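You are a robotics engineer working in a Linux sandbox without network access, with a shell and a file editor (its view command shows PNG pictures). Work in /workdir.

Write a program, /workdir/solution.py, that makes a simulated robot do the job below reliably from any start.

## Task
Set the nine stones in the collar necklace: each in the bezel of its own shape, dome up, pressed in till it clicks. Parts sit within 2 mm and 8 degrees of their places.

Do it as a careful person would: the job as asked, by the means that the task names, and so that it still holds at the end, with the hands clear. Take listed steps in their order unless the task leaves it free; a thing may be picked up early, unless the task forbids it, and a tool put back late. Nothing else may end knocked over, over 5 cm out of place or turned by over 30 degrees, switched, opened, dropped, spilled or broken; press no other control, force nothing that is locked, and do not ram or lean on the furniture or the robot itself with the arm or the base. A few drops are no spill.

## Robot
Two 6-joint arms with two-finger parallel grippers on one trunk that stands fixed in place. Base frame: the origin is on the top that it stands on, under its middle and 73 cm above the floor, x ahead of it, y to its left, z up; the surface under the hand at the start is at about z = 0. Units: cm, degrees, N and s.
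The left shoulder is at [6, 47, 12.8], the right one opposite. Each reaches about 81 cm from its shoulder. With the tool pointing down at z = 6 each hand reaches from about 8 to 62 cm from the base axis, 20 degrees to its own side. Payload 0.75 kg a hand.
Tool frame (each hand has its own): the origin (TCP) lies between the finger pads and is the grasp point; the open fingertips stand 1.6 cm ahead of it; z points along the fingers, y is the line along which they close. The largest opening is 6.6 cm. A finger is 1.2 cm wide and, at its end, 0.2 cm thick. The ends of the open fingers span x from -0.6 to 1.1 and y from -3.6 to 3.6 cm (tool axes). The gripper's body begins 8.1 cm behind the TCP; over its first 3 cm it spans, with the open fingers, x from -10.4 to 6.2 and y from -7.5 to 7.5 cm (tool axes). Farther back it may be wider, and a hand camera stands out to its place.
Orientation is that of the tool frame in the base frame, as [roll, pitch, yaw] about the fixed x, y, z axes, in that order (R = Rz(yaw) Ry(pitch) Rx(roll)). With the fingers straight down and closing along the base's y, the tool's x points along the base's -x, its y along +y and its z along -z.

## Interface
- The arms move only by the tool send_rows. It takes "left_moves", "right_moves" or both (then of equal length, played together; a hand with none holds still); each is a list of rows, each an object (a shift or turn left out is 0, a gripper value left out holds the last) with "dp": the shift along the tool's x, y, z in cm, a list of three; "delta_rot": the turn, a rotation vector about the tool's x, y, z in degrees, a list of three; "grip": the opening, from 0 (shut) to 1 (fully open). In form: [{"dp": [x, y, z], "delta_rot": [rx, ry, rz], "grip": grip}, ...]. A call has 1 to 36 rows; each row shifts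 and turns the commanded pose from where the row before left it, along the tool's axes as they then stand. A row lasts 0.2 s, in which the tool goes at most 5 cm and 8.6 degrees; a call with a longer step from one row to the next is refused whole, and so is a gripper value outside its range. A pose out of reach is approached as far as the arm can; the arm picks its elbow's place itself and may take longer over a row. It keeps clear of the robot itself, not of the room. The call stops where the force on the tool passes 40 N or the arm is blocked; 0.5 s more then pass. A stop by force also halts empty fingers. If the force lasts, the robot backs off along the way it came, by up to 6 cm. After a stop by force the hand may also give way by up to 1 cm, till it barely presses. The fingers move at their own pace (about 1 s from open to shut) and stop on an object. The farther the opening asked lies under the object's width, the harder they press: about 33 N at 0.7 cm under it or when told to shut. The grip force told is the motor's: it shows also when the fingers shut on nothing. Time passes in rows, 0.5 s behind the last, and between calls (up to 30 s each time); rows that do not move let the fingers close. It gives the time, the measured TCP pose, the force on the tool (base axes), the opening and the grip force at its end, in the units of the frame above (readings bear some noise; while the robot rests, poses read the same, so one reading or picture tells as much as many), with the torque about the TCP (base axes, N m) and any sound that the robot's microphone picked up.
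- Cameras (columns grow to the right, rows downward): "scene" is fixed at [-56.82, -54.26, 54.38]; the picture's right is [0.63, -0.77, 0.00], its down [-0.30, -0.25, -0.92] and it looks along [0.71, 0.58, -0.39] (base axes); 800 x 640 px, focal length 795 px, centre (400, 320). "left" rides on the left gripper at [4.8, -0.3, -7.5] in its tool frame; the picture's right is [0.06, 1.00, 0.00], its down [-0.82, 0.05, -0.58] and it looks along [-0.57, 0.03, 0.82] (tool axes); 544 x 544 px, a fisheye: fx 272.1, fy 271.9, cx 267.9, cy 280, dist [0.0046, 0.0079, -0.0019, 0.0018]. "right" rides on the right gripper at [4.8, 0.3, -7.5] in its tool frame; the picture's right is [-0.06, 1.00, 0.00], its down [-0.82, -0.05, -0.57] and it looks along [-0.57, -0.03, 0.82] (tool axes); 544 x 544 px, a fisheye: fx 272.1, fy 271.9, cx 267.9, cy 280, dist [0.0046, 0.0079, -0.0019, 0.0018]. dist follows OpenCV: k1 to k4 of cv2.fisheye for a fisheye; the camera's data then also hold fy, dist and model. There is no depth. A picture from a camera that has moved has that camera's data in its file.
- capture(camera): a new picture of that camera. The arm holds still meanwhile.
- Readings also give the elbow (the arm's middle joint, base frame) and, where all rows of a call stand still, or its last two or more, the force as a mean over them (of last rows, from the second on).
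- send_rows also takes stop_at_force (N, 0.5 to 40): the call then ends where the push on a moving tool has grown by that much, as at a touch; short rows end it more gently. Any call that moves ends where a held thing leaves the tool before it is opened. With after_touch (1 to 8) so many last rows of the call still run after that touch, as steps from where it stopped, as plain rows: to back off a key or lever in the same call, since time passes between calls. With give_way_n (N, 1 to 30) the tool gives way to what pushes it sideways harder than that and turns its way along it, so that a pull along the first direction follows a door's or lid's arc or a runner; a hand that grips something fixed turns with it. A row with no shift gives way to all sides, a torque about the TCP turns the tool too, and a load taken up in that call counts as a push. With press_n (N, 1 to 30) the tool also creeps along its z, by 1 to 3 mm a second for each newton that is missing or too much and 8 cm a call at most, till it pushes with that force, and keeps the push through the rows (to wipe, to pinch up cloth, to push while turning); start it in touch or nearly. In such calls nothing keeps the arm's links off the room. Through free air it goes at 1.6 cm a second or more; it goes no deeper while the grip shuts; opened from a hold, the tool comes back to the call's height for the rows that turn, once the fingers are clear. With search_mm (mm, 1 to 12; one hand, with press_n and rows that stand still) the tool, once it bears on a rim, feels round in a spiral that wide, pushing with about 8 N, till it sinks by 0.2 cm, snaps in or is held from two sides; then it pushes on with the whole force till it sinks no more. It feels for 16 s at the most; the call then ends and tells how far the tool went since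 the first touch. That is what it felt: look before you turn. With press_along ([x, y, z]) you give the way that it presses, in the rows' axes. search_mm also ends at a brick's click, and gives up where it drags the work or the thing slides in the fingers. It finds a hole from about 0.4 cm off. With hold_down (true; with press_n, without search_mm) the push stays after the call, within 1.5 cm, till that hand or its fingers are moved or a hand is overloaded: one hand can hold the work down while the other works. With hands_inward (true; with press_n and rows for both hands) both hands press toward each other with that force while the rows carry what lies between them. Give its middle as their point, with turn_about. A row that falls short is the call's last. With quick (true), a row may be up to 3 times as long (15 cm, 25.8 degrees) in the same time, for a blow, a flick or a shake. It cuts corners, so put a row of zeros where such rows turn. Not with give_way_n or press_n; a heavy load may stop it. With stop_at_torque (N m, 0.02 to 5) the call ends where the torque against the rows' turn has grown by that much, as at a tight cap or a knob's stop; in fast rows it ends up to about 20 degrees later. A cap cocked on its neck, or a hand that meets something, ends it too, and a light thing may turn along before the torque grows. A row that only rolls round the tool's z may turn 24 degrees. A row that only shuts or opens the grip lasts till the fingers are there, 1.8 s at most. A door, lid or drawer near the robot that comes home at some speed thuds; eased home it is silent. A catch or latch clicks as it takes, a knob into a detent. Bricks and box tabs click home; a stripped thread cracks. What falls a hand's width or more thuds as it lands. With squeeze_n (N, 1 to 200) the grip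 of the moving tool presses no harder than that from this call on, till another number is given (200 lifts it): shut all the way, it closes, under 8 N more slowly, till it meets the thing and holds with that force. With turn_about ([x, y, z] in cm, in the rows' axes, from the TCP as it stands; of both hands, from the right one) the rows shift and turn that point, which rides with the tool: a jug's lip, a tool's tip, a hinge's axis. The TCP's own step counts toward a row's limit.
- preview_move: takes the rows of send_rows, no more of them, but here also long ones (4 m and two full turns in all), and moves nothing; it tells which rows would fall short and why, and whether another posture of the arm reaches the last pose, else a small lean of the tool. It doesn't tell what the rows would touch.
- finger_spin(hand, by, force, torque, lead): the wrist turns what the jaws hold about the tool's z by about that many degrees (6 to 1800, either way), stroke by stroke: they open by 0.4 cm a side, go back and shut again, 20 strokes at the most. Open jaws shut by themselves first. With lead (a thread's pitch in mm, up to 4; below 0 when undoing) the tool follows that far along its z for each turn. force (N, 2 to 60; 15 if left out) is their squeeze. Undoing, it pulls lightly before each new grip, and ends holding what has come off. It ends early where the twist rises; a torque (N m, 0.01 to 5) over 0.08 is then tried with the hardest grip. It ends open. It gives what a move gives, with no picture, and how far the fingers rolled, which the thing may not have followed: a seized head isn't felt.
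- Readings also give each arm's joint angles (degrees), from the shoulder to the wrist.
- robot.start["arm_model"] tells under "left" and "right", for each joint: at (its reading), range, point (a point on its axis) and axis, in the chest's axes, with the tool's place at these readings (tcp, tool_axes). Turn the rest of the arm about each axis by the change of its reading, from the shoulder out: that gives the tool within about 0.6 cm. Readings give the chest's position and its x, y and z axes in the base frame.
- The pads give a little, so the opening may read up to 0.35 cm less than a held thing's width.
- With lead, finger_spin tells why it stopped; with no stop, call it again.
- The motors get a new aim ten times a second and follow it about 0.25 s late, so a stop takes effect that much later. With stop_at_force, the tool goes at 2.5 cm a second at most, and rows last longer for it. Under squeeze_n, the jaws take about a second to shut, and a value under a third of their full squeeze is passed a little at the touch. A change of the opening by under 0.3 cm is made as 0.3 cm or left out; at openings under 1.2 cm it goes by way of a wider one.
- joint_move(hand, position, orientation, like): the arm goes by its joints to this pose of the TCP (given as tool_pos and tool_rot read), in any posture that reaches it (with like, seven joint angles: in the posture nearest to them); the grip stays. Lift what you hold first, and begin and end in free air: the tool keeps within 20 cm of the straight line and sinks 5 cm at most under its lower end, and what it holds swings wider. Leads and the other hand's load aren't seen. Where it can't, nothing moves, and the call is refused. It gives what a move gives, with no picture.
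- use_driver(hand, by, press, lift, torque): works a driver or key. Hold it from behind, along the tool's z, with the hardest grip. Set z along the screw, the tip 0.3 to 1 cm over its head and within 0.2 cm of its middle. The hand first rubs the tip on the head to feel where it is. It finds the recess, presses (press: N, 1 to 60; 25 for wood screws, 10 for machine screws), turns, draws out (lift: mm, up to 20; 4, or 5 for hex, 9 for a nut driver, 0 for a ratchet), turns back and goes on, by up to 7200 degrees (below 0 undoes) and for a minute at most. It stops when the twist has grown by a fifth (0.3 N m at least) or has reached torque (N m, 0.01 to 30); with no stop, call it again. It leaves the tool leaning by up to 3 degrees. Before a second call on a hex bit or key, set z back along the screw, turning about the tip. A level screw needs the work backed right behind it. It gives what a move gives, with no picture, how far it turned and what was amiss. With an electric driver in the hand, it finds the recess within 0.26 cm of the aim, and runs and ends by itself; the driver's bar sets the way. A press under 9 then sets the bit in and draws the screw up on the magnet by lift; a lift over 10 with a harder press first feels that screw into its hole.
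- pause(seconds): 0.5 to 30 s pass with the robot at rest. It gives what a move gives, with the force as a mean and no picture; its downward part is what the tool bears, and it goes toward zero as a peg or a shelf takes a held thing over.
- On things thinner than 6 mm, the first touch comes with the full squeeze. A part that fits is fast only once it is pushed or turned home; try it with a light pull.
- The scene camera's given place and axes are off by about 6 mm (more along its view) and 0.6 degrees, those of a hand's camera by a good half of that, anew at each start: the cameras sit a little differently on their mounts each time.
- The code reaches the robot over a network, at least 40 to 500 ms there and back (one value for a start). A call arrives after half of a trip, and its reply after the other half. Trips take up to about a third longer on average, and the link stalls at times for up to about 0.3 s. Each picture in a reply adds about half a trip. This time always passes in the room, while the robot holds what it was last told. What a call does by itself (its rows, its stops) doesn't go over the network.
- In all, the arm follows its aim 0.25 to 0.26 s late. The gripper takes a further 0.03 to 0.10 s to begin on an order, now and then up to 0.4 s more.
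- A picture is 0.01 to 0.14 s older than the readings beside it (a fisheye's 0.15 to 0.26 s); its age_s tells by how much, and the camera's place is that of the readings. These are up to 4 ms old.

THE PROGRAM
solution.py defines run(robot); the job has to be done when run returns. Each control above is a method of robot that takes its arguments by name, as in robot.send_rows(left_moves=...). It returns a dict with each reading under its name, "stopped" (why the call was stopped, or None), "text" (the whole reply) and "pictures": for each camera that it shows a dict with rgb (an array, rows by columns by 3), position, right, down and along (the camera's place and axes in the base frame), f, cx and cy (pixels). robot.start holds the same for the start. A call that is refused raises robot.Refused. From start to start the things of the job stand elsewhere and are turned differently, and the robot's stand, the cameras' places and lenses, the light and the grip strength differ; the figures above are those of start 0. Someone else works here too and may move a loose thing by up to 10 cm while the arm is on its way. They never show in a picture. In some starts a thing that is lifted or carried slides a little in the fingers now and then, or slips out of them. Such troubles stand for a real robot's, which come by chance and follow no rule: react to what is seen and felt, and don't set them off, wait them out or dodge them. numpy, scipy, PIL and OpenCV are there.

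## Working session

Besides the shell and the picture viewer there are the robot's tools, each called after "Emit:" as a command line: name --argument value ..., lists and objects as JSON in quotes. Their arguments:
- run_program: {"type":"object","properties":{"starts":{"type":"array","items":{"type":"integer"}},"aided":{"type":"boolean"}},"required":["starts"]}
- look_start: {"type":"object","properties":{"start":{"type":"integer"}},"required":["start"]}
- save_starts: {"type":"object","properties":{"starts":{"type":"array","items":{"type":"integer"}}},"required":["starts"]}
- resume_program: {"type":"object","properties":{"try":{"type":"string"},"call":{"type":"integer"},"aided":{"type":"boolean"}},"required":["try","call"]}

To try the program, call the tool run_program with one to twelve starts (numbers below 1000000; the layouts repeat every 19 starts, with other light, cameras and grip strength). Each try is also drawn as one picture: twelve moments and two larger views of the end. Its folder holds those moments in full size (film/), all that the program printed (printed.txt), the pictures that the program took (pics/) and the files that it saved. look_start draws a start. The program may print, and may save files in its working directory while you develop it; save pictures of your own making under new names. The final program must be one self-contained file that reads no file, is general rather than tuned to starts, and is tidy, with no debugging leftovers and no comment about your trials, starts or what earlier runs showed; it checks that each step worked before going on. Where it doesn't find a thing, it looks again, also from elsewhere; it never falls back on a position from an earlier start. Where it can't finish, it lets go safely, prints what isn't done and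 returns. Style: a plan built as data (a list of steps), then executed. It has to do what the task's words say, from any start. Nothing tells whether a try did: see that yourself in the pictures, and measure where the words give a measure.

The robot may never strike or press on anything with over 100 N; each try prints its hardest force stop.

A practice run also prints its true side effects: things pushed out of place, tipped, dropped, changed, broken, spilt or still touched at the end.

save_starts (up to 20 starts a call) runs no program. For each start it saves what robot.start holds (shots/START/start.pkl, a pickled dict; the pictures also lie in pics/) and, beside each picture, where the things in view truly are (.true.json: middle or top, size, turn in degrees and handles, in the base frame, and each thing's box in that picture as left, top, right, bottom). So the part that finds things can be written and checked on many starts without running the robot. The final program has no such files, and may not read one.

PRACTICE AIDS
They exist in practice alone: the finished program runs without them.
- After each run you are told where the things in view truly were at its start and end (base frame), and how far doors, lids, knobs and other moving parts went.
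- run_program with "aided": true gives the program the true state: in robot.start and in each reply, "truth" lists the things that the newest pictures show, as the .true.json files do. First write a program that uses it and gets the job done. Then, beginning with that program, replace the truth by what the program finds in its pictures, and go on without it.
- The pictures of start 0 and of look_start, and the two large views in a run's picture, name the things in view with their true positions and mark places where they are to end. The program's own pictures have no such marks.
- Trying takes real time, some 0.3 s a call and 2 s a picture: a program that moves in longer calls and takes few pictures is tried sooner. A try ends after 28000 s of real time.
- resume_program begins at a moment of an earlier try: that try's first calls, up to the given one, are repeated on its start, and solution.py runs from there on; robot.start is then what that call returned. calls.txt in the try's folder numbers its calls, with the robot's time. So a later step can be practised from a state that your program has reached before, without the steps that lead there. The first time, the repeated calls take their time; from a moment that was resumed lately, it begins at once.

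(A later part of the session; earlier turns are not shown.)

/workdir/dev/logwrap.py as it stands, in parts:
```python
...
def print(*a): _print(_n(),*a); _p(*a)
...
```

Emit:
run_program --starts '[2016,3048,4197,5338,6061,7281,8403,9529,10266,11374,12498,13003]'

```text
start 2016: the program ran to its end; ended at 596 s after 383 calls; force stops 0; side effects: none; picture: runs/022_start2016/film.png
truly, at the start (base frame, cm): teardrop stone middle [22.5, -17.0, 1.6], turned -55.0 degrees; oval stone middle [31.1, 24.6, 1.6], turned -63.0 degrees; oval stone middle [16.8, -14.0, 1.6], turned 174.0 degrees; square stone middle [31.5, -12.9, 1.6], turned -112.0 degrees; square stone middle [18.6, 34.3, 0.7], turned 47.0 degrees; hexagonal stone middle [25.5, 26.0, 1.6], turned -80.0 degrees; hexagonal stone middle [21.1, -12.0, 1.6], turned 24.0 degrees; round stone middle [26.5, 22.3, 1.6], turned 176.0 degrees; round stone middle [15.0, -17.5, 1.6], turned -90.0 degrees; collar necklace middle [22.5, 4.5, 1.9], turned -90.0 degrees; grey bead board middle [22.5, 4.5, 0.6], turned -90.0 degrees
truly, at the end (base frame, cm): teardrop stone middle [16.7, 4.5, 3.3], turned -91.0 degrees; oval stone middle [17.8, 7.7, 3.3], turned 90.0 degrees; oval stone middle [17.8, 1.3, 3.3], turned -90.0 degrees; square stone middle [19.7, -1.2, 3.3], turned 0.0 degrees; square stone middle [19.7, 10.2, 3.3], turned -91.0 degrees; hexagonal stone middle [22.3, 11.7, 3.3], turned -150.0 degrees; hexagonal stone middle [22.3, -2.7, 3.3], turned 30.0 degrees; round stone middle [25.2, 12.1, 3.3], turned 159.0 degrees; round stone middle [25.2, -3.1, 3.3], turned -78.0 degrees
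9 of 9 stones are set.

start 3048: the program ran to its end; ended at 581 s after 417 calls; force stops 0; side effects: none; picture: runs/022_start3048/film.png
truly, at the start (base frame, cm): teardrop stone middle [22.5, -12.0, 1.6], turned -55.0 degrees; oval stone middle [20.9, 30.8, 1.6], turned 39.0 degrees; oval stone middle [17.4, -4.4, 1.6], turned -178.0 degrees; square stone middle [27.9, -10.3, 1.6], turned -65.0 degrees; square stone middle [13.4, 34.1, 1.6], turned -137.0 degrees; hexagonal stone middle [26.6, 24.5, 1.6], turned 174.0 degrees; hexagonal stone middle [28.1, -5.1, 1.6], turned -23.0 degrees; round stone middle [31.5, 24.0, 1.6], turned 13.0 degrees; round stone middle [15.0, -12.5, 1.6], turned -90.0 degrees; collar necklace middle [22.5, 9.5, 1.9], turned -90.0 degrees; grey bead board middle [22.5, 9.5, 0.6], turned -90.0 degrees
truly, at the end (base frame, cm): teardrop stone middle [16.7, 9.5, 3.3], turned -90.0 degrees; oval stone middle [17.8, 12.7, 3.3], turned -90.0 degrees; oval stone middle [17.8, 6.3, 3.3], turned 90.0 degrees; square stone middle [19.7, 3.8, 3.3], turned -89.0 degrees; square stone middle [19.7, 15.2, 3.3], turned -2.0 degrees; hexagonal stone middle [22.4, 16.7, 3.3], turned -89.0 degrees; hexagonal stone middle [22.3, 2.3, 3.3], turned 150.0 degrees; round stone middle [25.2, 17.1, 3.3], turned -1.0 degrees; round stone middle [25.2, 1.9, 3.3], turned -74.0 degrees; collar necklace middle [22.5, 9.5, 1.9], turned -90.0 degrees; grey bead board middle [22.5, 9.5, 0.6], turned -90.0 degrees
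9 of 9 stones are set.

start 4197: the program ran to its end; ended at 534 s after 408 calls; force stops 0; side effects: none; picture: runs/022_start4197/film.png
truly, at the start (base frame, cm): teardrop stone middle [29.9, -9.4, 1.6], turned -149.0 degrees; oval stone middle [15.0, 27.0, 1.6], turned -50.0 degrees; oval stone middle [19.5, -6.7, 1.6], turned 177.0 degrees; square stone middle [15.8, -5.3, 1.6], turned -110.0 degrees; square stone middle [17.2, 34.5, 1.6], turned 170.0 degrees; hexagonal stone middle [28.0, 30.1, 1.6], turned 110.0 degrees; hexagonal stone middle [24.9, -4.9, 1.6], turned -10.0 degrees; round stone middle [27.6, 23.3, 1.6], turned -116.0 degrees; round stone middle [15.0, -12.5, 1.6], turned -90.0 degrees; collar necklace middle [22.5, 9.5, 1.9], turned -90.0 degrees; grey bead board middle [22.5, 9.5, 0.6], turned -90.0 degrees
truly, at the end (base frame, cm): teardrop stone middle [16.7, 9.5, 3.3], turned -90.0 degrees; oval stone middle [17.8, 12.7, 3.3], turned -92.0 degrees; oval stone middle [17.8, 6.3, 3.3], turned -93.0 degrees; square stone middle [19.7, 3.7, 3.3], turned -180.0 degrees; square stone middle [19.7, 15.2, 3.3], turned 90.0 degrees; hexagonal stone middle [22.4, 16.7, 3.3], turned 30.0 degrees; hexagonal stone middle [22.4, 2.3, 3.3], turned -150.0 degrees; round stone middle [25.2, 17.1, 3.3], turned -132.0 degrees; round stone middle [25.2, 1.9, 3.3], turned -75.0 degrees; collar necklace middle [22.5, 9.5, 1.9], turned -90.0 degrees; grey bead board middle [22.5, 9.5, 0.6], turned -90.0 degrees
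9 of 9 stones are set.

start 5338: the program ran to its end; ended at 504 s after 360 calls; force stops 0; side effects: none; picture: runs/022_start5338/film.png
truly, at the start (base frame, cm): teardrop stone middle [26.6, -16.5, 1.6], turned -63.0 degrees; oval stone middle [22.1, 18.0, 1.6], turned -164.0 degrees; oval stone middle [19.5, -10.2, 1.6], turned -155.0 degrees; square stone middle [24.6, -11.5, 1.6], turned -169.0 degrees; square stone middle [20.3, 25.4, 1.6], turned -41.0 degrees; hexagonal stone middle [15.8, 22.5, 1.6], turned -17.0 degrees; hexagonal stone middle [30.3, -10.9, 1.6], turned 20.0 degrees; round stone middle [28.0, 24.6, 1.6], turned -125.0 degrees; round stone middle [13.8, -8.9, 1.6], turned 156.0 degrees; collar necklace middle [22.5, 4.5, 1.9], turned -90.0 degrees; grey bead board middle [22.5, 4.5, 0.6], turned -90.0 degrees
truly, at the end (base frame, cm): teardrop stone middle [16.7, 4.5, 3.3], turned -91.0 degrees; oval stone middle [17.8, 7.7, 3.3], turned 91.0 degrees; oval stone middle [17.8, 1.3, 3.3], turned -90.0 degrees; square stone middle [19.7, -1.2, 3.3], turned -91.0 degrees; square stone middle [19.7, 10.2, 3.3], turned 179.0 degrees; hexagonal stone middle [22.4, 11.7, 3.3], turned -29.0 degrees; hexagonal stone middle [22.4, -2.7, 3.3], turned 90.0 degrees; round stone middle [25.2, 12.1, 3.3], turned -144.0 degrees; round stone middle [25.2, -3.1, 3.3], turned -162.0 degrees
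9 of 9 stones are set.

start 6061: the program ran to its end; ended at 526 s after 386 calls; force stops 0; side effects: none; picture: runs/022_start6061/film.png
truly, at the start (base frame, cm): teardrop stone middle [26.2, -20.9, 1.6], turned -12.0 degrees; oval stone middle [31.5, 13.9, 1.6], turned 145.0 degrees; oval stone middle [15.5, -21.0, 1.6], turned -70.0 degrees; square stone middle [20.5, -23.1, 1.6], turned 143.0 degrees; square stone middle [12.4, 23.7, 0.7], turned 160.0 degrees; hexagonal stone middle [25.2, 11.7, 1.6], turned -117.0 degrees; hexagonal stone middle [32.7, -20.6, 1.6], turned 161.0 degrees; round stone middle [18.5, 8.0, 1.6], turned 160.0 degrees; round stone middle [24.3, -33.3, 0.7], turned -64.0 degrees
truly, at the end (base frame, cm): teardrop stone middle [16.7, -5.5, 3.3], turned -91.0 degrees; oval stone middle [17.8, -2.3, 3.3], turned -89.0 degrees; oval stone middle [17.8, -8.7, 3.3], turned -91.0 degrees; square stone middle [19.7, -11.2, 3.3], turned -90.0 degrees; square stone middle [19.7, 0.3, 3.3], turned 0.0 degrees; hexagonal stone middle [22.3, 1.7, 3.3], turned -150.0 degrees; hexagonal stone middle [22.4, -12.7, 3.3], turned -150.0 degrees; round stone middle [25.2, 2.1, 3.3], turned 116.0 degrees; round stone middle [25.2, -13.1, 3.3], turned 11.0 degrees
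9 of 9 stones are set.

start 7281: the program ran to its end; ended at 630 s after 411 calls; force stops 0; side effects: none; picture: runs/022_start7281/film.png
truly, at the start (base frame, cm): teardrop stone middle [24.2, -9.7, 1.6], turned -21.0 degrees; oval stone middle [23.3, 23.9, 1.6], turned 163.0 degrees; oval stone middle [30.7, -11.2, 1.6], turned 163.0 degrees; square stone middle [33.5, -17.0, 1.6], turned -127.0 degrees; square stone middle [3.8, 26.5, 0.7], turned 134.0 degrees; hexagonal stone middle [29.0, 25.5, 1.6], turned -179.0 degrees; hexagonal stone middle [27.3, -16.6, 1.6], turned 66.0 degrees; round stone middle [14.7, 20.5, 1.6], turned 28.0 degrees; round stone middle [15.0, -17.5, 1.6], turned -90.0 degrees; collar necklace middle [22.5, 4.5, 1.9], turned -90.0 degrees; grey bead board middle [22.5, 4.5, 0.6], turned -90.0 degrees
truly, at the end (base frame, cm): teardrop stone middle [16.7, 4.5, 3.3], turned -91.0 degrees; oval stone middle [17.8, 7.7, 3.3], turned -89.0 degrees; oval stone middle [17.8, 1.3, 3.3], turned -93.0 degrees; square stone middle [19.7, -1.2, 3.3], turned 1.0 degrees; square stone middle [19.7, 10.3, 3.3], turned 178.0 degrees; hexagonal stone middle [22.4, 11.8, 3.3], turned -90.0 degrees; hexagonal stone middle [22.4, -2.7, 3.3], turned 90.0 degrees; round stone middle [25.2, 12.1, 3.3], turned 20.0 degrees; round stone middle [25.2, -3.1, 3.3], turned -83.0 degrees
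9 of 9 stones are set.

start 8403: the program ran to its end; ended at 555 s after 373 calls; force stops 0; side effects: none; picture: runs/022_start8403/film.png
truly, at the start (base frame, cm): teardrop stone middle [22.5, -27.0, 1.6], turned -55.0 degrees; oval stone middle [20.3, 12.0, 1.6], turned -29.0 degrees; oval stone middle [15.5, -21.0, 1.6], turned -70.0 degrees; square stone middle [32.6, -22.5, 1.6], turned -118.0 degrees; square stone middle [16.2, 25.5, 0.7], turned -73.0 degrees; hexagonal stone middle [24.6, 11.6, 1.6], turned 36.0 degrees; hexagonal stone middle [20.3, -19.6, 1.6], turned -143.0 degrees; round stone middle [33.9, 12.8, 1.6], turned -114.0 degrees; round stone middle [15.0, -27.5, 1.6], turned -90.0 degrees; collar necklace middle [22.5, -5.5, 1.9], turned -90.0 degrees; grey bead board middle [22.5, -5.5, 0.6], turned -90.0 degrees
truly, at the end (base frame, cm): teardrop stone middle [16.7, -5.5, 3.3], turned -91.0 degrees; oval stone middle [17.8, -2.3, 3.3], turned 89.0 degrees; oval stone middle [17.8, -8.7, 3.3], turned -90.0 degrees; square stone middle [19.7, -11.2, 3.3], turned -1.0 degrees; square stone middle [19.7, 0.3, 3.3], turned 179.0 degrees; hexagonal stone middle [22.3, 1.8, 3.3], turned 31.0 degrees; hexagonal stone middle [22.4, -12.7, 3.3], turned -90.0 degrees; round stone middle [25.2, 2.1, 3.3], turned -129.0 degrees; round stone middle [25.2, -13.0, 3.3], turned -75.0 degrees
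9 of 9 stones are set.

start 9529: the program ran to its end; ended at 480 s after 364 calls; force stops 0; side effects: none; picture: runs/022_start9529/film.png
truly, at the start (base frame, cm): teardrop stone middle [24.5, -21.8, 1.6], turned -141.0 degrees; oval stone middle [16.3, 17.5, 1.6], turned 41.0 degrees; oval stone middle [15.0, -21.2, 1.6], turned 99.0 degrees; square stone middle [22.1, -15.6, 1.6], turned 16.0 degrees; square stone middle [8.1, 27.0, 0.7], turned -176.0 degrees; hexagonal stone middle [25.5, 21.0, 1.6], turned -80.0 degrees; hexagonal stone middle [32.1, -22.5, 1.6], turned 106.0 degrees; round stone middle [31.2, 20.4, 1.6], turned -150.0 degrees; round stone middle [19.0, -23.0, 1.6], turned 120.0 degrees
truly, at the end (base frame, cm): teardrop stone middle [16.7, -0.5, 3.3], turned -91.0 degrees; oval stone middle [17.8, 2.7, 3.3], turned -91.0 degrees; oval stone middle [17.8, -3.7, 3.3], turned 89.0 degrees; square stone middle [19.7, -6.2, 3.3], turned 89.0 degrees; square stone middle [19.7, 5.2, 3.3], turned 89.0 degrees; hexagonal stone middle [22.4, 6.7, 3.3], turned -150.0 degrees; hexagonal stone middle [22.4, -7.7, 3.3], turned 150.0 degrees; round stone middle [25.2, 7.1, 3.3], turned -165.0 degrees; round stone middle [25.2, -8.1, 3.3], turned 134.0 degrees
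9 of 9 stones are set.

start 10266: the program ran to its end; ended at 682 s after 484 calls; force stops 0; side effects: none; picture: runs/022_start10266/film.png
truly, at the start (base frame, cm): teardrop stone middle [22.5, -17.0, 1.6], turned -55.0 degrees; oval stone middle [32.6, 23.0, 1.6], turned 33.0 degrees; oval stone middle [29.1, -9.7, 1.6], turned -177.0 degrees; square stone middle [22.3, -9.7, 1.6], turned -114.0 degrees; square stone middle [15.6, 29.6, 1.6], turned -1.0 degrees; hexagonal stone middle [15.3, 20.8, 1.6], turned 24.0 degrees; hexagonal stone middle [27.4, -16.6, 1.6], turned -149.0 degrees; round stone middle [23.1, 19.3, 1.6], turned 12.0 degrees; round stone middle [13.8, -15.3, 1.6], turned -166.0 degrees; collar necklace middle [22.5, 4.5, 1.9], turned -90.0 degrees; grey bead board middle [22.5, 4.5, 0.6], turned -90.0 degrees
truly, at the end (base frame, cm): teardrop stone middle [16.7, 4.5, 3.3], turned -90.0 degrees; oval stone middle [17.8, 7.7, 3.3], turned -91.0 degrees; oval stone middle [17.8, 1.3, 3.3], turned 90.0 degrees; square stone middle [19.7, -1.2, 3.3], turned 179.0 degrees; square stone middle [19.7, 10.2, 3.3], turned -90.0 degrees; hexagonal stone middle [22.4, 11.7, 3.3], turned -30.0 degrees; hexagonal stone middle [22.4, -2.7, 3.3], turned -89.0 degrees; round stone middle [25.2, 12.1, 3.3], turned -2.0 degrees; round stone middle [25.2, -3.1, 3.3], turned -149.0 degrees
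Setback: the oval stone isn't where it was.
Setback: the oval stone lies awkwardly.
9 of 9 stones are set.

start 11374: the program ran to its end; ended at 514 s after 370 calls; force stops 0; side effects: none; picture: runs/022_start11374/film.png
truly, at the start (base frame, cm): teardrop stone middle [22.5, -27.0, 1.6], turned -55.0 degrees; oval stone middle [16.7, 14.5, 1.6], turned 135.0 degrees; oval stone middle [18.6, -19.9, 1.6], turned 50.0 degrees; square stone middle [32.9, -25.5, 1.6], turned 179.0 degrees; square stone middle [10.2, 25.0, 0.7], turned 42.0 degrees; hexagonal stone middle [33.6, 14.2, 1.6], turned 67.0 degrees; hexagonal stone middle [14.4, -19.6, 1.6], turned 97.0 degrees; round stone middle [26.5, 14.2, 1.6], turned -133.0 degrees; round stone middle [17.8, -28.5, 1.6], turned -45.0 degrees
truly, at the end (base frame, cm): teardrop stone middle [16.7, -5.5, 3.3], turned -91.0 degrees; oval stone middle [17.8, -2.3, 3.3], turned -92.0 degrees; oval stone middle [17.8, -8.7, 3.3], turned 90.0 degrees; square stone middle [19.7, -11.2, 3.3], turned -89.0 degrees; square stone middle [19.7, 0.2, 3.3], turned 89.0 degrees; hexagonal stone middle [22.3, 1.7, 3.3], turned -150.0 degrees; hexagonal stone middle [22.4, -12.7, 3.3], turned 150.0 degrees; round stone middle [25.2, 2.1, 3.3], turned -147.0 degrees; round stone middle [25.2, -13.1, 3.3], turned -29.0 degrees
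9 of 9 stones are set.

start 12498: the program ran to its end; ended at 522 s after 392 calls; force stops 0; side effects: none; picture: runs/022_start12498/film.png
truly, at the start (base frame, cm): teardrop stone middle [19.3, -26.9, 1.6], turned 175.0 degrees; oval stone middle [33.3, 12.3, 1.6], turned 75.0 degrees; oval stone middle [32.1, -24.0, 1.6], turned 94.0 degrees; square stone middle [22.5, -21.6, 1.6], turned -173.0 degrees; square stone middle [6.3, 15.3, 0.7], turned 52.0 degrees; hexagonal stone middle [16.1, 12.3, 1.6], turned -17.0 degrees; hexagonal stone middle [27.2, -26.1, 1.6], turned 171.0 degrees; round stone middle [30.9, 16.0, 1.6], turned -147.0 degrees; round stone middle [30.5, -30.7, 1.6], turned 98.0 degrees; collar necklace middle [22.5, -5.5, 1.9], turned -90.0 degrees; grey bead board middle [22.5, -5.5, 0.6], turned -90.0 degrees
truly, at the end (base frame, cm): teardrop stone middle [16.7, -5.5, 3.3], turned -88.0 degrees; oval stone middle [17.8, -2.3, 3.3], turned -91.0 degrees; oval stone middle [17.8, -8.7, 3.3], turned 90.0 degrees; square stone middle [19.7, -11.2, 3.3], turned -90.0 degrees; square stone middle [19.7, 0.3, 3.3], turned 1.0 degrees; hexagonal stone middle [22.4, 1.7, 3.3], turned -30.0 degrees; hexagonal stone middle [22.4, -12.7, 3.3], turned -149.0 degrees; round stone middle [25.2, 2.1, 3.3], turned -160.0 degrees; round stone middle [25.2, -13.1, 3.3], turned 115.0 degrees
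9 of 9 stones are set.

start 13003: the program ran to its end; ended at 642 s after 384 calls; force stops 0; side effects: none; picture: runs/022_start13003/film.png
truly, at the start (base frame, cm): teardrop stone middle [18.5, -16.6, 1.6], turned 2.0 degrees; oval stone middle [32.5, 13.6, 1.6], turned -135.0 degrees; oval stone middle [14.4, -18.6, 1.6], turned -4.0 degrees; square stone middle [33.6, -14.4, 1.6], turned -45.0 degrees; square stone middle [16.2, 29.7, 0.7], turned -8.0 degrees; hexagonal stone middle [20.9, 19.6, 1.6], turned 172.0 degrees; hexagonal stone middle [28.5, -20.3, 1.6], turned -93.0 degrees; round stone middle [27.7, 16.9, 1.6], turned -85.0 degrees; round stone middle [15.0, -22.5, 1.6], turned -90.0 degrees; collar necklace middle [22.5, -0.5, 1.9], turned -90.0 degrees; grey bead board middle [22.5, -0.5, 0.6], turned -90.0 degrees
truly, at the end (base frame, cm): teardrop stone middle [16.7, -0.5, 3.3], turned -90.0 degrees; oval stone middle [17.8, 2.7, 3.3], turned 89.0 degrees; oval stone middle [17.8, -3.7, 3.3], turned 89.0 degrees; square stone middle [19.7, -6.2, 3.3], turned 89.0 degrees; square stone middle [19.7, 5.3, 3.3], turned -91.0 degrees; hexagonal stone middle [22.4, 6.7, 3.3], turned 150.0 degrees; hexagonal stone middle [22.4, -7.7, 3.3], turned -29.0 degrees; round stone middle [25.2, 7.1, 3.3], turned -105.0 degrees; round stone middle [25.2, -8.1, 3.3], turned -78.0 degrees
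9 of 9 stones are set.
```

```bash
cd /workdir/runs/022_start10266; ls | head -20; ls pics | tr '\n' ' ' | cut -c1-1500; echo; head -5 calls.txt; grep -n capture calls.txt | cut -c1-60 | tr '\n' ';' | cut -c1-2500
```

```text
calls.txt
film
film.png
pics
printed.txt
solution.py
000_left.json 000_left.png 000_right.json 000_right.png 000_scene.json 000_scene.png 008_left.json 008_left.png 012_left.json 012_left.png 016_left.json 016_left.png 022_right.json 022_right.png 026_right.json 026_right.png 030_right.json 030_right.png 034_right.json 034_right.png 048_right.json 048_right.png 061_right.json 061_right.png 087_right.json 087_right.png 091_right.json 091_right.png 099_right.json 099_right.png 103_right.json 103_right.png 108_right.json 108_right.png 112_right.json 112_right.png 117_right.json 117_right.png 154_left.json 154_left.png 158_left.json 158_left.png 162_left.json 162_left.png 167_left.json 167_left.png 171_left.json 171_left.png 183_left.json 183_left.png 193_left.json 193_left.png 214_right.json 214_right.png 226_right.json 226_right.png 236_right.json 236_right.png 257_right.json 257_right.png 268_right.json 268_right.png 276_right.json 276_right.png 294_right.json 294_right.png 305_right.json 305_right.png 319_right.json 319_right.png 343_left.json 343_left.png 347_left.json 347_left.png 351_left.json 351_left.png 355_left.json 355_left.png 360_left.json 360_left.png 364_left.json 364_left.png 378_left.json 378_left.png 389_left.json 389_left.png 413_left.json 413_left.png 426_left.json 426_left.png 433_left.json 433_left.png 451_left.json 451_left.png 462_left.json 462_left.png 476_left.json 476_left.png 494_left.json 494_left.png 505_left.json 505_left.png 512_left.json 512_left.png 529_left.json 529_left.png 

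1 0.9 s joint_move
2 1.1 s preview_move
3 4.3 s send_rows
4 5.2 s joint_move
5 5.4 s preview_move
7:7 8.4 s capture;10:10 12.3 s capture;13:13 20.1 s capture;18:18 31.5 s capture;21:21 36.0 s capture;24:24 43.8 s capture;28:28 47.5 s capture;39:39 61.8 s capture;50:50 76.9 s capture;71:71 104.7 s capture;74:74 112.5 s capture;81:81 123.7 s capture;85:85 128.3 s capture;89:89 132.8 s capture;93:93 137.5 s capture;97:97 141.9 s capture;129:129 201.3 s capture;133:133 205.8 s capture;137:137 210.2 s capture;141:141 214.8 s capture;145:145 217.8 s capture;156:156 235.7 s capture;165:165 248.4 s capture;184:184 278.7 s capture;195:195 292.7 s capture;204:204 304.6 s capture;223:223 329.6 s capture;234:234 343.5 s capture;241:241 352.8 s capture;258:258 374.1 s capture;269:269 386.9 s capture;282:282 405.4 s capture;304:304 439.4 s capture;308:308 443.9 s capture;312:312 448.5 s capture;316:316 453.0 s capture;320:320 457.5 s capture;324:324 460.8 s capture;337:337 484.1 s capture;348:348 499.7 s capture;371:371 530.1 s capture;383:383 550.4 s capture;390:390 560.4 s capture;407:407 582.3 s capture;418:418 595.8 s capture;431:431 614.0 s capture;448:448 635.0 s capture;459:459 647.0 s capture;466:466 656.8 s capture;482:482 677.3 s capture;
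```

View /workdir/runs/022_start10266/film.png

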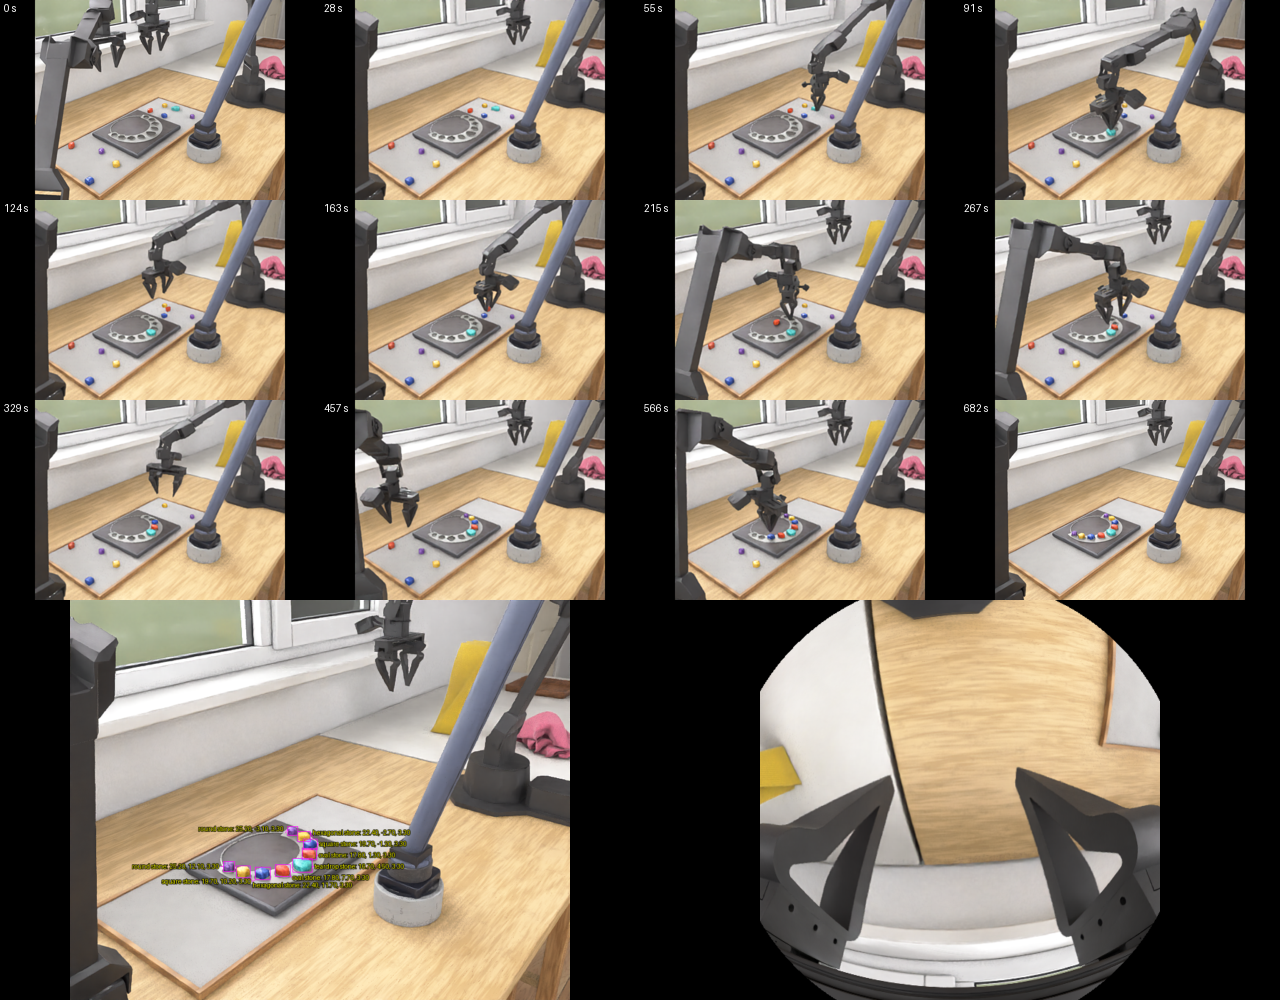

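```bash
cd /workdir/runs/022_start10266; python3 - <<'E'
import cv2,numpy as np
fs=['034_right','048_right','061_right','087_right','091_right','099_right','103_right','108_right','112_right']
ims=[]
for f in fs:
    im=cv2.imread(f'pics/{f}.png')[40:440,50:490]; cv2.putText(im,f,(5,20),0,0.6,(0,0,0),2); ims.append(im)
cv2.imwrite('/workdir/v/h.png',np.vstack([np.hstack(ims[i:i+3]) for i in (0,3,6)])); print('ok')
E
ls film; sed -n 66,82p calls.txt
```

```text
ok
00_0s.png
01_28s.png
02_55s.png
03_91s.png
04_124s.png
05_163s.png
06_215s.png
07_267s.png
08_329s.png
09_457s.png
10_566s.png
11_682s.png
66 99.7 s send_rows
67 101.3 s send_rows
68 101.6 s preview_move
69 101.8 s preview_move
70 104.5 s send_rows
71 104.7 s capture
72 105.2 s preview_move
73 112.4 s send_rows
74 112.5 s capture
75 113.0 s preview_move
76 113.1 s preview_move
77 116.0 s send_rows
78 116.3 s preview_move
79 116.5 s preview_move
80 123.6 s send_rows
81 123.7 s capture
82 124.0 s preview_move
```

View /workdir/v/h.png

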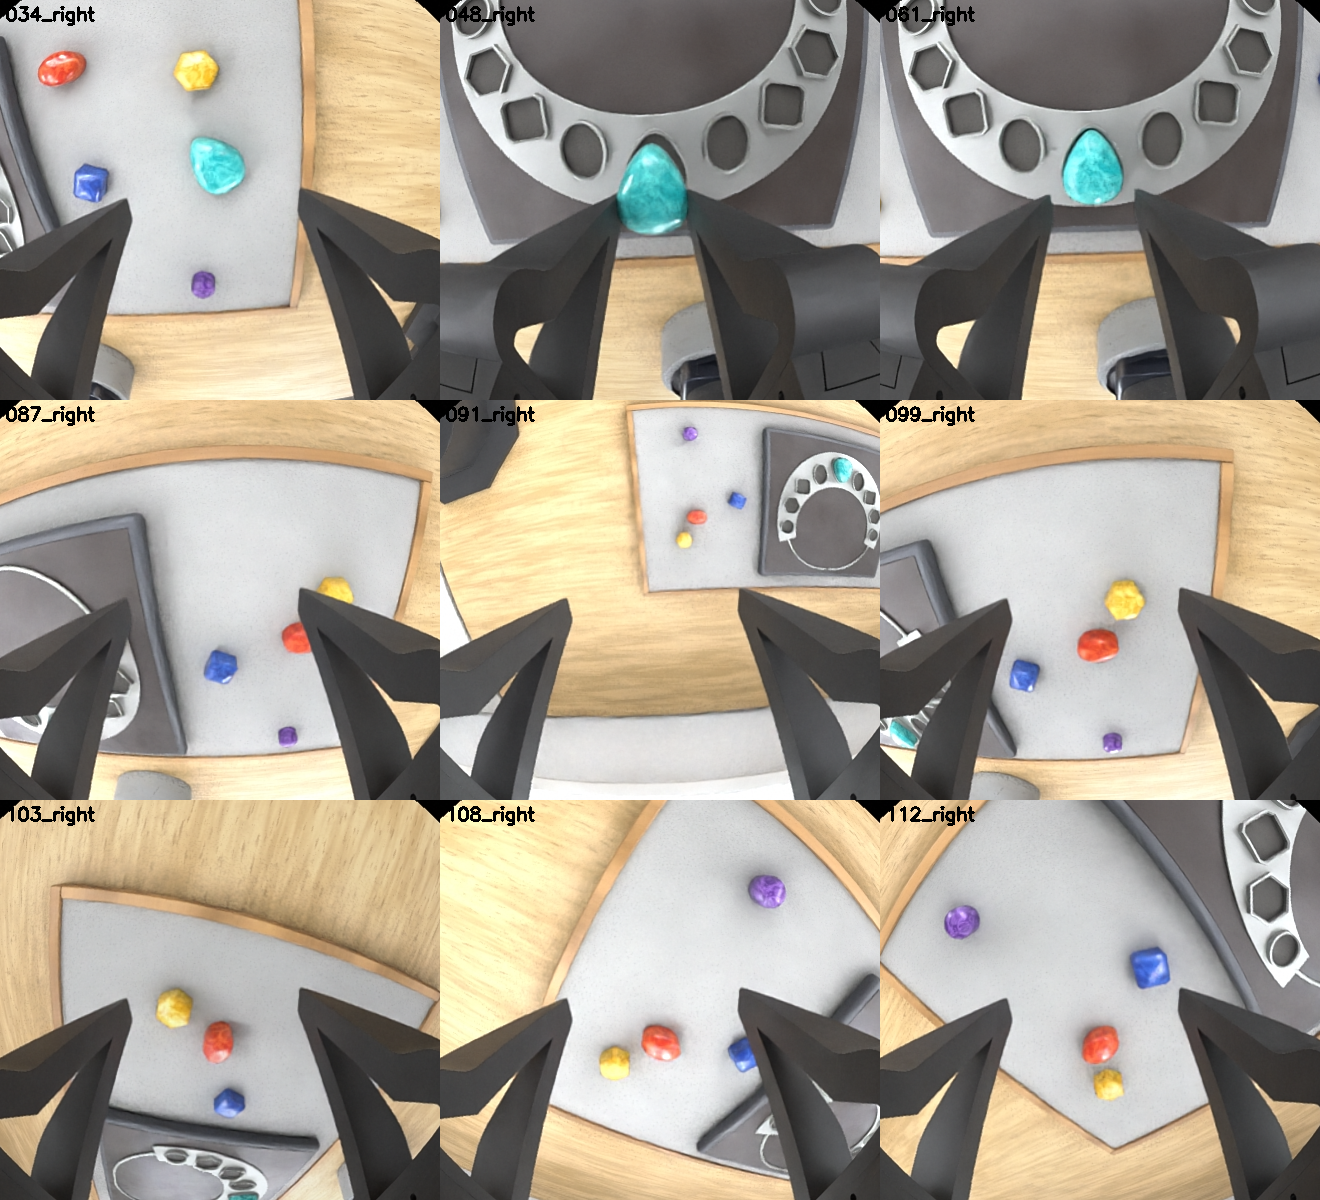

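Emit:
run_program --starts '[19001,38003,57009,76011,95013,114014,133016,152000,171006,190008,209015,228004]'

```text
start 19001: the program ran to its end; ended at 548 s after 364 calls; force stops 0; side effects: none; picture: runs/023_start19001/film.png
truly, at the start (base frame, cm): teardrop stone middle [32.6, -22.0, 1.6], turned -73.0 degrees; oval stone middle [25.1, 10.7, 1.6], turned 148.0 degrees; oval stone middle [18.4, -20.0, 1.6], turned -17.0 degrees; square stone middle [27.1, -26.9, 1.6], turned -30.0 degrees; square stone middle [17.7, 25.5, 0.7], turned -137.0 degrees; hexagonal stone middle [33.3, 11.7, 1.6], turned -4.0 degrees; hexagonal stone middle [22.9, -19.1, 1.6], turned 16.0 degrees; round stone middle [16.8, 9.0, 1.6], turned -34.0 degrees; round stone middle [19.3, -29.5, 1.6], turned 80.0 degrees
truly, at the end (base frame, cm): teardrop stone middle [16.7, -5.5, 3.3], turned -91.0 degrees; oval stone middle [17.8, -2.3, 3.3], turned -90.0 degrees; oval stone middle [17.8, -8.7, 3.3], turned 89.0 degrees; square stone middle [19.7, -11.2, 3.3], turned 90.0 degrees; square stone middle [19.7, 0.2, 3.3], turned -91.0 degrees; hexagonal stone middle [22.4, 1.7, 3.3], turned 90.0 degrees; hexagonal stone middle [22.4, -12.7, 3.3], turned 30.0 degrees; round stone middle [25.2, 2.1, 3.3], turned -46.0 degrees; round stone middle [25.2, -13.1, 3.3], turned 96.0 degrees
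9 of 9 stones are set.

start 38003: the program ran to its end; ended at 493 s after 361 calls; force stops 0; side effects: none; picture: runs/023_start38003/film.png
truly, at the start (base frame, cm): teardrop stone middle [26.9, -19.5, 1.6], turned 11.0 degrees; oval stone middle [33.0, 8.9, 1.6], turned 138.0 degrees; oval stone middle [15.2, -22.2, 1.6], turned -87.0 degrees; square stone middle [20.3, -21.3, 1.6], turned -75.0 degrees; square stone middle [11.7, 26.7, 0.7], turned -109.0 degrees; hexagonal stone middle [28.5, 8.6, 1.6], turned -116.0 degrees; hexagonal stone middle [30.8, -27.1, 1.6], turned -40.0 degrees; round stone middle [31.3, -20.5, 1.6], turned 127.0 degrees; round stone middle [15.0, -27.5, 1.6], turned -90.0 degrees
truly, at the end (base frame, cm): teardrop stone middle [16.7, -5.5, 3.3], turned -90.0 degrees; oval stone middle [17.8, -2.3, 3.3], turned -91.0 degrees; oval stone middle [17.8, -8.7, 3.3], turned -90.0 degrees; square stone middle [19.7, -11.2, 3.3], turned 1.0 degrees; square stone middle [19.7, 0.2, 3.3], turned -180.0 degrees; hexagonal stone middle [22.3, 1.7, 3.3], turned -151.0 degrees; hexagonal stone middle [22.4, -12.7, 3.3], turned 31.0 degrees; round stone middle [25.2, 2.1, 3.3], turned -149.0 degrees; round stone middle [25.2, -13.1, 3.3], turned -166.0 degrees
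9 of 9 stones are set.

start 57009: the program ran to its end; ended at 489 s after 362 calls; force stops 0; side effects: none; picture: runs/023_start57009/film.png
truly, at the start (base frame, cm): teardrop stone middle [19.8, -24.4, 1.6], turned 41.0 degrees; oval stone middle [20.8, 15.8, 1.6], turned 105.0 degrees; oval stone middle [14.2, -20.3, 1.6], turned 67.0 degrees; square stone middle [21.0, -19.6, 1.6], turned -159.0 degrees; square stone middle [11.8, 19.2, 1.6], turned -145.0 degrees; hexagonal stone middle [24.9, 11.9, 1.6], turned -178.0 degrees; hexagonal stone middle [30.0, -21.0, 1.6], turned -54.0 degrees; round stone middle [30.4, 14.7, 1.6], turned -4.0 degrees; round stone middle [15.0, -27.5, 1.6], turned -90.0 degrees; collar necklace middle [22.5, -5.5, 1.9], turned -90.0 degrees; grey bead board middle [22.5, -5.5, 0.6], turned -90.0 degrees
truly, at the end (base frame, cm): teardrop stone middle [16.7, -5.5, 3.3], turned -91.0 degrees; oval stone middle [17.8, -2.3, 3.3], turned -92.0 degrees; oval stone middle [17.8, -8.7, 3.3], turned 90.0 degrees; square stone middle [19.7, -11.2, 3.3], turned -90.0 degrees; square stone middle [19.7, 0.3, 3.3], turned 90.0 degrees; hexagonal stone middle [22.4, 1.8, 3.3], turned 150.0 degrees; hexagonal stone middle [22.4, -12.7, 3.3], turned -30.0 degrees; round stone middle [25.2, 2.1, 3.3], turned -19.0 degrees; round stone middle [25.2, -13.1, 3.3], turned -76.0 degrees
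9 of 9 stones are set.

start 76011: the program ran to its end; ended at 567 s after 372 calls; force stops 0; side effects: none; picture: runs/023_start76011/film.png
truly, at the start (base frame, cm): teardrop stone middle [22.5, -14.0, 1.6], turned -76.0 degrees; oval stone middle [16.0, 24.0, 1.6], turned -77.0 degrees; oval stone middle [14.0, -12.9, 1.6], turned 170.0 degrees; square stone middle [29.0, -13.0, 1.6], turned -106.0 degrees; square stone middle [20.2, 27.0, 1.6], turned 109.0 degrees; hexagonal stone middle [25.5, 26.0, 1.6], turned -80.0 degrees; hexagonal stone middle [33.1, -10.6, 1.6], turned 149.0 degrees; round stone middle [20.6, 22.1, 1.6], turned 22.0 degrees; round stone middle [15.0, -17.5, 1.6], turned -90.0 degrees; collar necklace middle [22.5, 4.5, 1.9], turned -90.0 degrees; grey bead board middle [22.5, 4.5, 0.6], turned -90.0 degrees
truly, at the end (base frame, cm): teardrop stone middle [16.7, 4.5, 3.3], turned -91.0 degrees; oval stone middle [17.8, 7.7, 3.3], turned 91.0 degrees; oval stone middle [17.8, 1.3, 3.3], turned -90.0 degrees; square stone middle [19.7, -1.2, 3.3], turned 0.0 degrees; square stone middle [19.7, 10.2, 3.3], turned 0.0 degrees; hexagonal stone middle [22.4, 11.7, 3.3], turned -150.0 degrees; hexagonal stone middle [22.4, -2.7, 3.3], turned -150.0 degrees; round stone middle [25.2, 12.1, 3.3], turned 3.0 degrees; round stone middle [25.2, -3.1, 3.3], turned -76.0 degrees
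9 of 9 stones are set.

start 95013: the program ran to its end; ended at 1323 s after 741 calls; force stops 0; side effects: none; picture: runs/023_start95013/film.png
truly, at the start (base frame, cm): teardrop stone middle [20.3, -27.1, 1.6], turned -163.0 degrees; oval stone middle [30.0, 13.8, 1.6], turned -50.0 degrees; oval stone middle [19.9, -19.4, 1.6], turned 41.0 degrees; square stone middle [33.6, -19.9, 1.6], turned 176.0 degrees; square stone middle [14.4, 24.8, 0.7], turned -124.0 degrees; hexagonal stone middle [21.4, 14.1, 1.6], turned -37.0 degrees; hexagonal stone middle [29.2, -22.8, 1.6], turned 30.0 degrees; round stone middle [25.5, 7.9, 1.6], turned -40.0 degrees; round stone middle [15.0, -27.5, 1.6], turned -90.0 degrees; collar necklace middle [22.5, -5.5, 1.9], turned -90.0 degrees; grey bead board middle [22.5, -5.5, 0.6], turned -90.0 degrees
truly, at the end (base frame, cm): teardrop stone middle [16.7, -5.5, 3.3], turned -91.0 degrees; oval stone middle [17.8, -2.3, 3.3], turned 89.0 degrees; oval stone middle [17.8, -8.7, 3.3], turned -90.0 degrees; square stone middle [19.7, -11.2, 3.3], turned -90.0 degrees; square stone middle [19.7, 0.2, 3.3], turned -1.0 degrees; hexagonal stone middle [22.3, 1.7, 3.3], turned 90.0 degrees; hexagonal stone middle [22.3, -12.7, 3.3], turned 30.0 degrees; round stone middle [25.2, 2.1, 3.3], turned -82.0 degrees; round stone middle [25.2, -13.1, 3.3], turned -72.0 degrees
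Setback: the right arm didn't finish its move (stopped in row 7 (right hand): the held thing left the tool; the commanded pose is now the measured one).
Setback: the teardrop stone lies awkwardly.
Setback: the teardrop stone lies awkwardly.
Setback: the teardrop stone isn't in its bezel.
Setback: the teardrop stone lies awkwardly.
Setback: the teardrop stone lies awkwardly.
Setback: the oval stone isn't where it was.
Setback: the oval stone isn't where it was.
9 of 9 stones are set.

start 114014: the program ran to its end; ended at 1056 s after 862 calls; force stops 0; side effects: none; picture: runs/023_start114014/film.png
truly, at the start (base frame, cm): teardrop stone middle [32.0, -21.5, 1.6], turned 139.0 degrees; oval stone middle [21.0, 10.2, 1.6], turned 155.0 degrees; oval stone middle [24.4, -25.2, 1.6], turned -97.0 degrees; square stone middle [23.0, -19.3, 1.6], turned 152.0 degrees; square stone middle [11.6, 19.7, 1.6], turned -45.0 degrees; hexagonal stone middle [15.0, 11.4, 1.6], turned -149.0 degrees; hexagonal stone middle [15.5, -21.6, 1.6], turned -137.0 degrees; round stone middle [33.8, 15.9, 1.6], turned -63.0 degrees; round stone middle [15.0, -27.5, 1.6], turned -90.0 degrees
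truly, at the end (base frame, cm): teardrop stone middle [16.7, -5.5, 3.3], turned -92.0 degrees; oval stone middle [17.8, -2.3, 3.3], turned -88.0 degrees; oval stone middle [32.3, -29.2, 1.6], turned -82.0 degrees; square stone middle [19.7, -11.2, 3.3], turned -90.0 degrees; square stone middle [19.7, 0.3, 3.3], turned -1.0 degrees; hexagonal stone middle [22.4, 1.8, 3.3], turned -31.0 degrees; hexagonal stone middle [22.4, -12.7, 3.3], turned -89.0 degrees; round stone middle [25.2, 2.1, 3.3], turned -151.0 degrees; round stone middle [25.3, -13.0, 3.3], turned -72.0 degrees
Setback: the right hand came down on something.
Setback: the oval stone isn't where it was.
Setback: the right hand came down on something.
Setback: the right hand came down on something.
Setback: the right hand came down on something.
Setback: the right hand came down on something.
Setback: the right hand came down on something.
Setback: the right hand came down on something.
Setback: the right hand came down on something.
Setback: the right hand came down on something.
Setback: the right hand came down on something.
Setback: the round stone isn't where it was.
Setback: the round stone isn't where it was.
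Setback: the right hand came down on something.
Not done: one oval bezel; it is empty.
8 of 9 stones are set.

start 133016: the program ran to its end; ended at 569 s after 360 calls; force stops 0; side effects: none; picture: runs/023_start133016/film.png
truly, at the start (base frame, cm): teardrop stone middle [22.5, -17.0, 1.6], turned -55.0 degrees; oval stone middle [31.0, 25.1, 1.6], turned -18.0 degrees; oval stone middle [15.5, -11.0, 1.6], turned -70.0 degrees; square stone middle [31.7, -12.9, 1.6], turned 60.0 degrees; square stone middle [11.8, 26.3, 1.6], turned 176.0 degrees; hexagonal stone middle [22.5, 25.6, 1.6], turned -172.0 degrees; hexagonal stone middle [26.5, -11.0, 1.6], turned -50.0 degrees; round stone middle [26.8, 22.4, 1.6], turned 176.0 degrees; round stone middle [29.4, -20.5, 1.6], turned -162.0 degrees; collar necklace middle [22.5, 4.5, 1.9], turned -90.0 degrees; grey bead board middle [22.5, 4.5, 0.6], turned -90.0 degrees
truly, at the end (base frame, cm): teardrop stone middle [16.7, 4.5, 3.3], turned -91.0 degrees; oval stone middle [17.8, 7.7, 3.3], turned 89.0 degrees; oval stone middle [17.8, 1.3, 3.3], turned -92.0 degrees; square stone middle [19.7, -1.3, 3.3], turned 180.0 degrees; square stone middle [19.7, 10.2, 3.3], turned 89.0 degrees; hexagonal stone middle [22.4, 11.7, 3.3], turned 150.0 degrees; hexagonal stone middle [22.4, -2.8, 3.3], turned -29.0 degrees; round stone middle [25.2, 12.1, 3.3], turned 158.0 degrees; round stone middle [25.2, -3.1, 3.3], turned -76.0 degrees
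9 of 9 stones are set.

start 152000: the program ran to its end; ended at 558 s after 384 calls; force stops 0; side effects: none; picture: runs/023_start152000/film.png
truly, at the start (base frame, cm): teardrop stone middle [26.2, -20.9, 1.6], turned -12.0 degrees; oval stone middle [31.5, 13.9, 1.6], turned 145.0 degrees; oval stone middle [15.5, -21.0, 1.6], turned -70.0 degrees; square stone middle [20.5, -23.1, 1.6], turned 143.0 degrees; square stone middle [12.4, 23.7, 0.7], turned 160.0 degrees; hexagonal stone middle [25.2, 11.7, 1.6], turned -117.0 degrees; hexagonal stone middle [32.7, -20.6, 1.6], turned 161.0 degrees; round stone middle [18.5, 8.0, 1.6], turned 159.0 degrees; round stone middle [24.3, -33.4, 0.7], turned -64.0 degrees
truly, at the end (base frame, cm): teardrop stone middle [16.7, -5.5, 3.3], turned -91.0 degrees; oval stone middle [17.8, -2.3, 3.3], turned -91.0 degrees; oval stone middle [17.8, -8.7, 3.3], turned -92.0 degrees; square stone middle [19.7, -11.2, 3.3], turned -91.0 degrees; square stone middle [19.7, 0.3, 3.3], turned 0.0 degrees; hexagonal stone middle [22.3, 1.7, 3.3], turned -151.0 degrees; hexagonal stone middle [22.3, -12.7, 3.3], turned -151.0 degrees; round stone middle [25.2, 2.1, 3.3], turned 115.0 degrees; round stone middle [25.2, -13.1, 3.3], turned 10.0 degrees
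9 of 9 stones are set.

start 171006: the program ran to its end; ended at 491 s after 382 calls; force stops 0; side effects: none; picture: runs/023_start171006/film.png
truly, at the start (base frame, cm): teardrop stone middle [22.5, -17.0, 1.6], turned -55.0 degrees; oval stone middle [32.6, 23.0, 1.6], turned 33.0 degrees; oval stone middle [29.1, -9.7, 1.6], turned -177.0 degrees; square stone middle [22.3, -9.7, 1.6], turned -114.0 degrees; square stone middle [15.6, 29.6, 1.6], turned -1.0 degrees; hexagonal stone middle [15.3, 20.8, 1.6], turned 24.0 degrees; hexagonal stone middle [27.4, -16.6, 1.6], turned -149.0 degrees; round stone middle [23.1, 19.3, 1.6], turned 12.0 degrees; round stone middle [13.8, -15.3, 1.6], turned -166.0 degrees; collar necklace middle [22.5, 4.5, 1.9], turned -90.0 degrees; grey bead board middle [22.5, 4.5, 0.6], turned -90.0 degrees
truly, at the end (base frame, cm): teardrop stone middle [16.7, 4.5, 3.3], turned -91.0 degrees; oval stone middle [17.8, 7.7, 3.3], turned -91.0 degrees; oval stone middle [17.8, 1.3, 3.3], turned -91.0 degrees; square stone middle [19.7, -1.2, 3.3], turned -1.0 degrees; square stone middle [19.7, 10.2, 3.3], turned -90.0 degrees; hexagonal stone middle [22.4, 11.7, 3.3], turned -30.0 degrees; hexagonal stone middle [22.3, -2.7, 3.3], turned -89.0 degrees; round stone middle [25.2, 12.1, 3.3], turned -3.0 degrees; round stone middle [25.2, -3.1, 3.3], turned -151.0 degrees
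9 of 9 stones are set.

start 190008: the program ran to its end; ended at 992 s after 708 calls; force stops 0; side effects: none; picture: runs/023_start190008/film.png
truly, at the start (base frame, cm): teardrop stone middle [22.5, -12.0, 1.6], turned -55.0 degrees; oval stone middle [20.9, 30.8, 1.6], turned 39.0 degrees; oval stone middle [17.4, -4.4, 1.6], turned -178.0 degrees; square stone middle [27.9, -10.3, 1.6], turned -65.0 degrees; square stone middle [13.4, 34.1, 1.6], turned -137.0 degrees; hexagonal stone middle [26.6, 24.5, 1.6], turned 174.0 degrees; hexagonal stone middle [28.1, -5.1, 1.6], turned -23.0 degrees; round stone middle [31.5, 24.0, 1.6], turned 13.0 degrees; round stone middle [15.0, -12.5, 1.6], turned -90.0 degrees; collar necklace middle [22.5, 9.5, 1.9], turned -90.0 degrees; grey bead board middle [22.5, 9.5, 0.6], turned -90.0 degrees
truly, at the end (base frame, cm): teardrop stone middle [16.7, 9.5, 3.3], turned -91.0 degrees; oval stone middle [17.8, 12.7, 3.3], turned -90.0 degrees; oval stone middle [17.8, 6.3, 3.3], turned 90.0 degrees; square stone middle [19.7, 3.8, 3.3], turned -89.0 degrees; square stone middle [19.7, 15.3, 3.3], turned 1.0 degrees; hexagonal stone middle [22.4, 16.7, 3.3], turned 151.0 degrees; hexagonal stone middle [28.1, -5.1, 1.6], turned -23.0 degrees; round stone middle [25.2, 17.1, 3.3], turned 0.0 degrees; round stone middle [25.2, 1.9, 3.3], turned -117.0 degrees; collar necklace middle [22.5, 9.5, 1.9], turned -90.0 degrees; grey bead board middle [22.5, 9.5, 0.6], turned -90.0 degrees
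Setback: the right hand came down on something.
Setback: the hexagonal stone isn't where it was.
Setback: the hexagonal stone isn't where it was.
Setback: the hexagonal stone isn't where it was.
Setback: the hexagonal stone isn't where it was.
Setback: the hexagonal stone isn't where it was.
Setback: the right hand came down on something.
Setback: the right hand came down on something.
Setback: the right hand came down on something.
Setback: the right hand came down on something.
Not done: one hexagonal bezel; it is empty.
8 of 9 stones are set.

start 209015: the program ran to its end; ended at 498 s after 380 calls; force stops 0; side effects: none; picture: runs/023_start209015/film.png
truly, at the start (base frame, cm): teardrop stone middle [19.3, -26.9, 1.6], turned 175.0 degrees; oval stone middle [33.3, 12.3, 1.6], turned 75.0 degrees; oval stone middle [32.1, -24.0, 1.6], turned 94.0 degrees; square stone middle [22.5, -21.6, 1.6], turned -173.0 degrees; square stone middle [6.3, 15.3, 0.7], turned 52.0 degrees; hexagonal stone middle [16.1, 12.3, 1.6], turned -17.0 degrees; hexagonal stone middle [27.2, -26.1, 1.6], turned 171.0 degrees; round stone middle [30.9, 16.0, 1.6], turned -147.0 degrees; round stone middle [30.5, -30.7, 1.6], turned 98.0 degrees; collar necklace middle [22.5, -5.5, 1.9], turned -90.0 degrees; grey bead board middle [22.5, -5.5, 0.6], turned -90.0 degrees
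truly, at the end (base frame, cm): teardrop stone middle [16.7, -5.5, 3.3], turned -90.0 degrees; oval stone middle [17.8, -2.3, 3.3], turned -89.0 degrees; oval stone middle [17.8, -8.7, 3.3], turned 90.0 degrees; square stone middle [19.7, -11.2, 3.3], turned -91.0 degrees; square stone middle [19.7, 0.3, 3.3], turned 0.0 degrees; hexagonal stone middle [22.4, 1.7, 3.3], turned -30.0 degrees; hexagonal stone middle [22.4, -12.7, 3.3], turned -150.0 degrees; round stone middle [25.2, 2.1, 3.3], turned -161.0 degrees; round stone middle [25.2, -13.1, 3.3], turned 115.0 degrees
9 of 9 stones are set.

start 228004: the program ran to its end; ended at 511 s after 394 calls; force stops 0; side effects: none; picture: runs/023_start228004/film.png
truly, at the start (base frame, cm): teardrop stone middle [24.2, -9.7, 1.6], turned -21.0 degrees; oval stone middle [23.3, 23.9, 1.6], turned 163.0 degrees; oval stone middle [30.7, -11.2, 1.6], turned 163.0 degrees; square stone middle [33.5, -17.0, 1.6], turned -127.0 degrees; square stone middle [3.8, 26.5, 0.7], turned 134.0 degrees; hexagonal stone middle [29.0, 25.5, 1.6], turned -179.0 degrees; hexagonal stone middle [27.3, -16.6, 1.6], turned 66.0 degrees; round stone middle [14.7, 20.5, 1.6], turned 28.0 degrees; round stone middle [15.0, -17.5, 1.6], turned -90.0 degrees; collar necklace middle [22.5, 4.5, 1.9], turned -90.0 degrees; grey bead board middle [22.5, 4.5, 0.6], turned -90.0 degrees
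truly, at the end (base frame, cm): teardrop stone middle [16.7, 4.5, 3.3], turned -89.0 degrees; oval stone middle [17.8, 7.7, 3.3], turned -89.0 degrees; oval stone middle [17.8, 1.3, 3.3], turned -92.0 degrees; square stone middle [19.7, -1.2, 3.3], turned 0.0 degrees; square stone middle [19.7, 10.3, 3.3], turned -178.0 degrees; hexagonal stone middle [22.4, 11.8, 3.3], turned -30.0 degrees; hexagonal stone middle [22.4, -2.7, 3.3], turned 91.0 degrees; round stone middle [25.2, 12.1, 3.3], turned 20.0 degrees; round stone middle [25.2, -3.1, 3.3], turned -83.0 degrees
9 of 9 stones are set.
```

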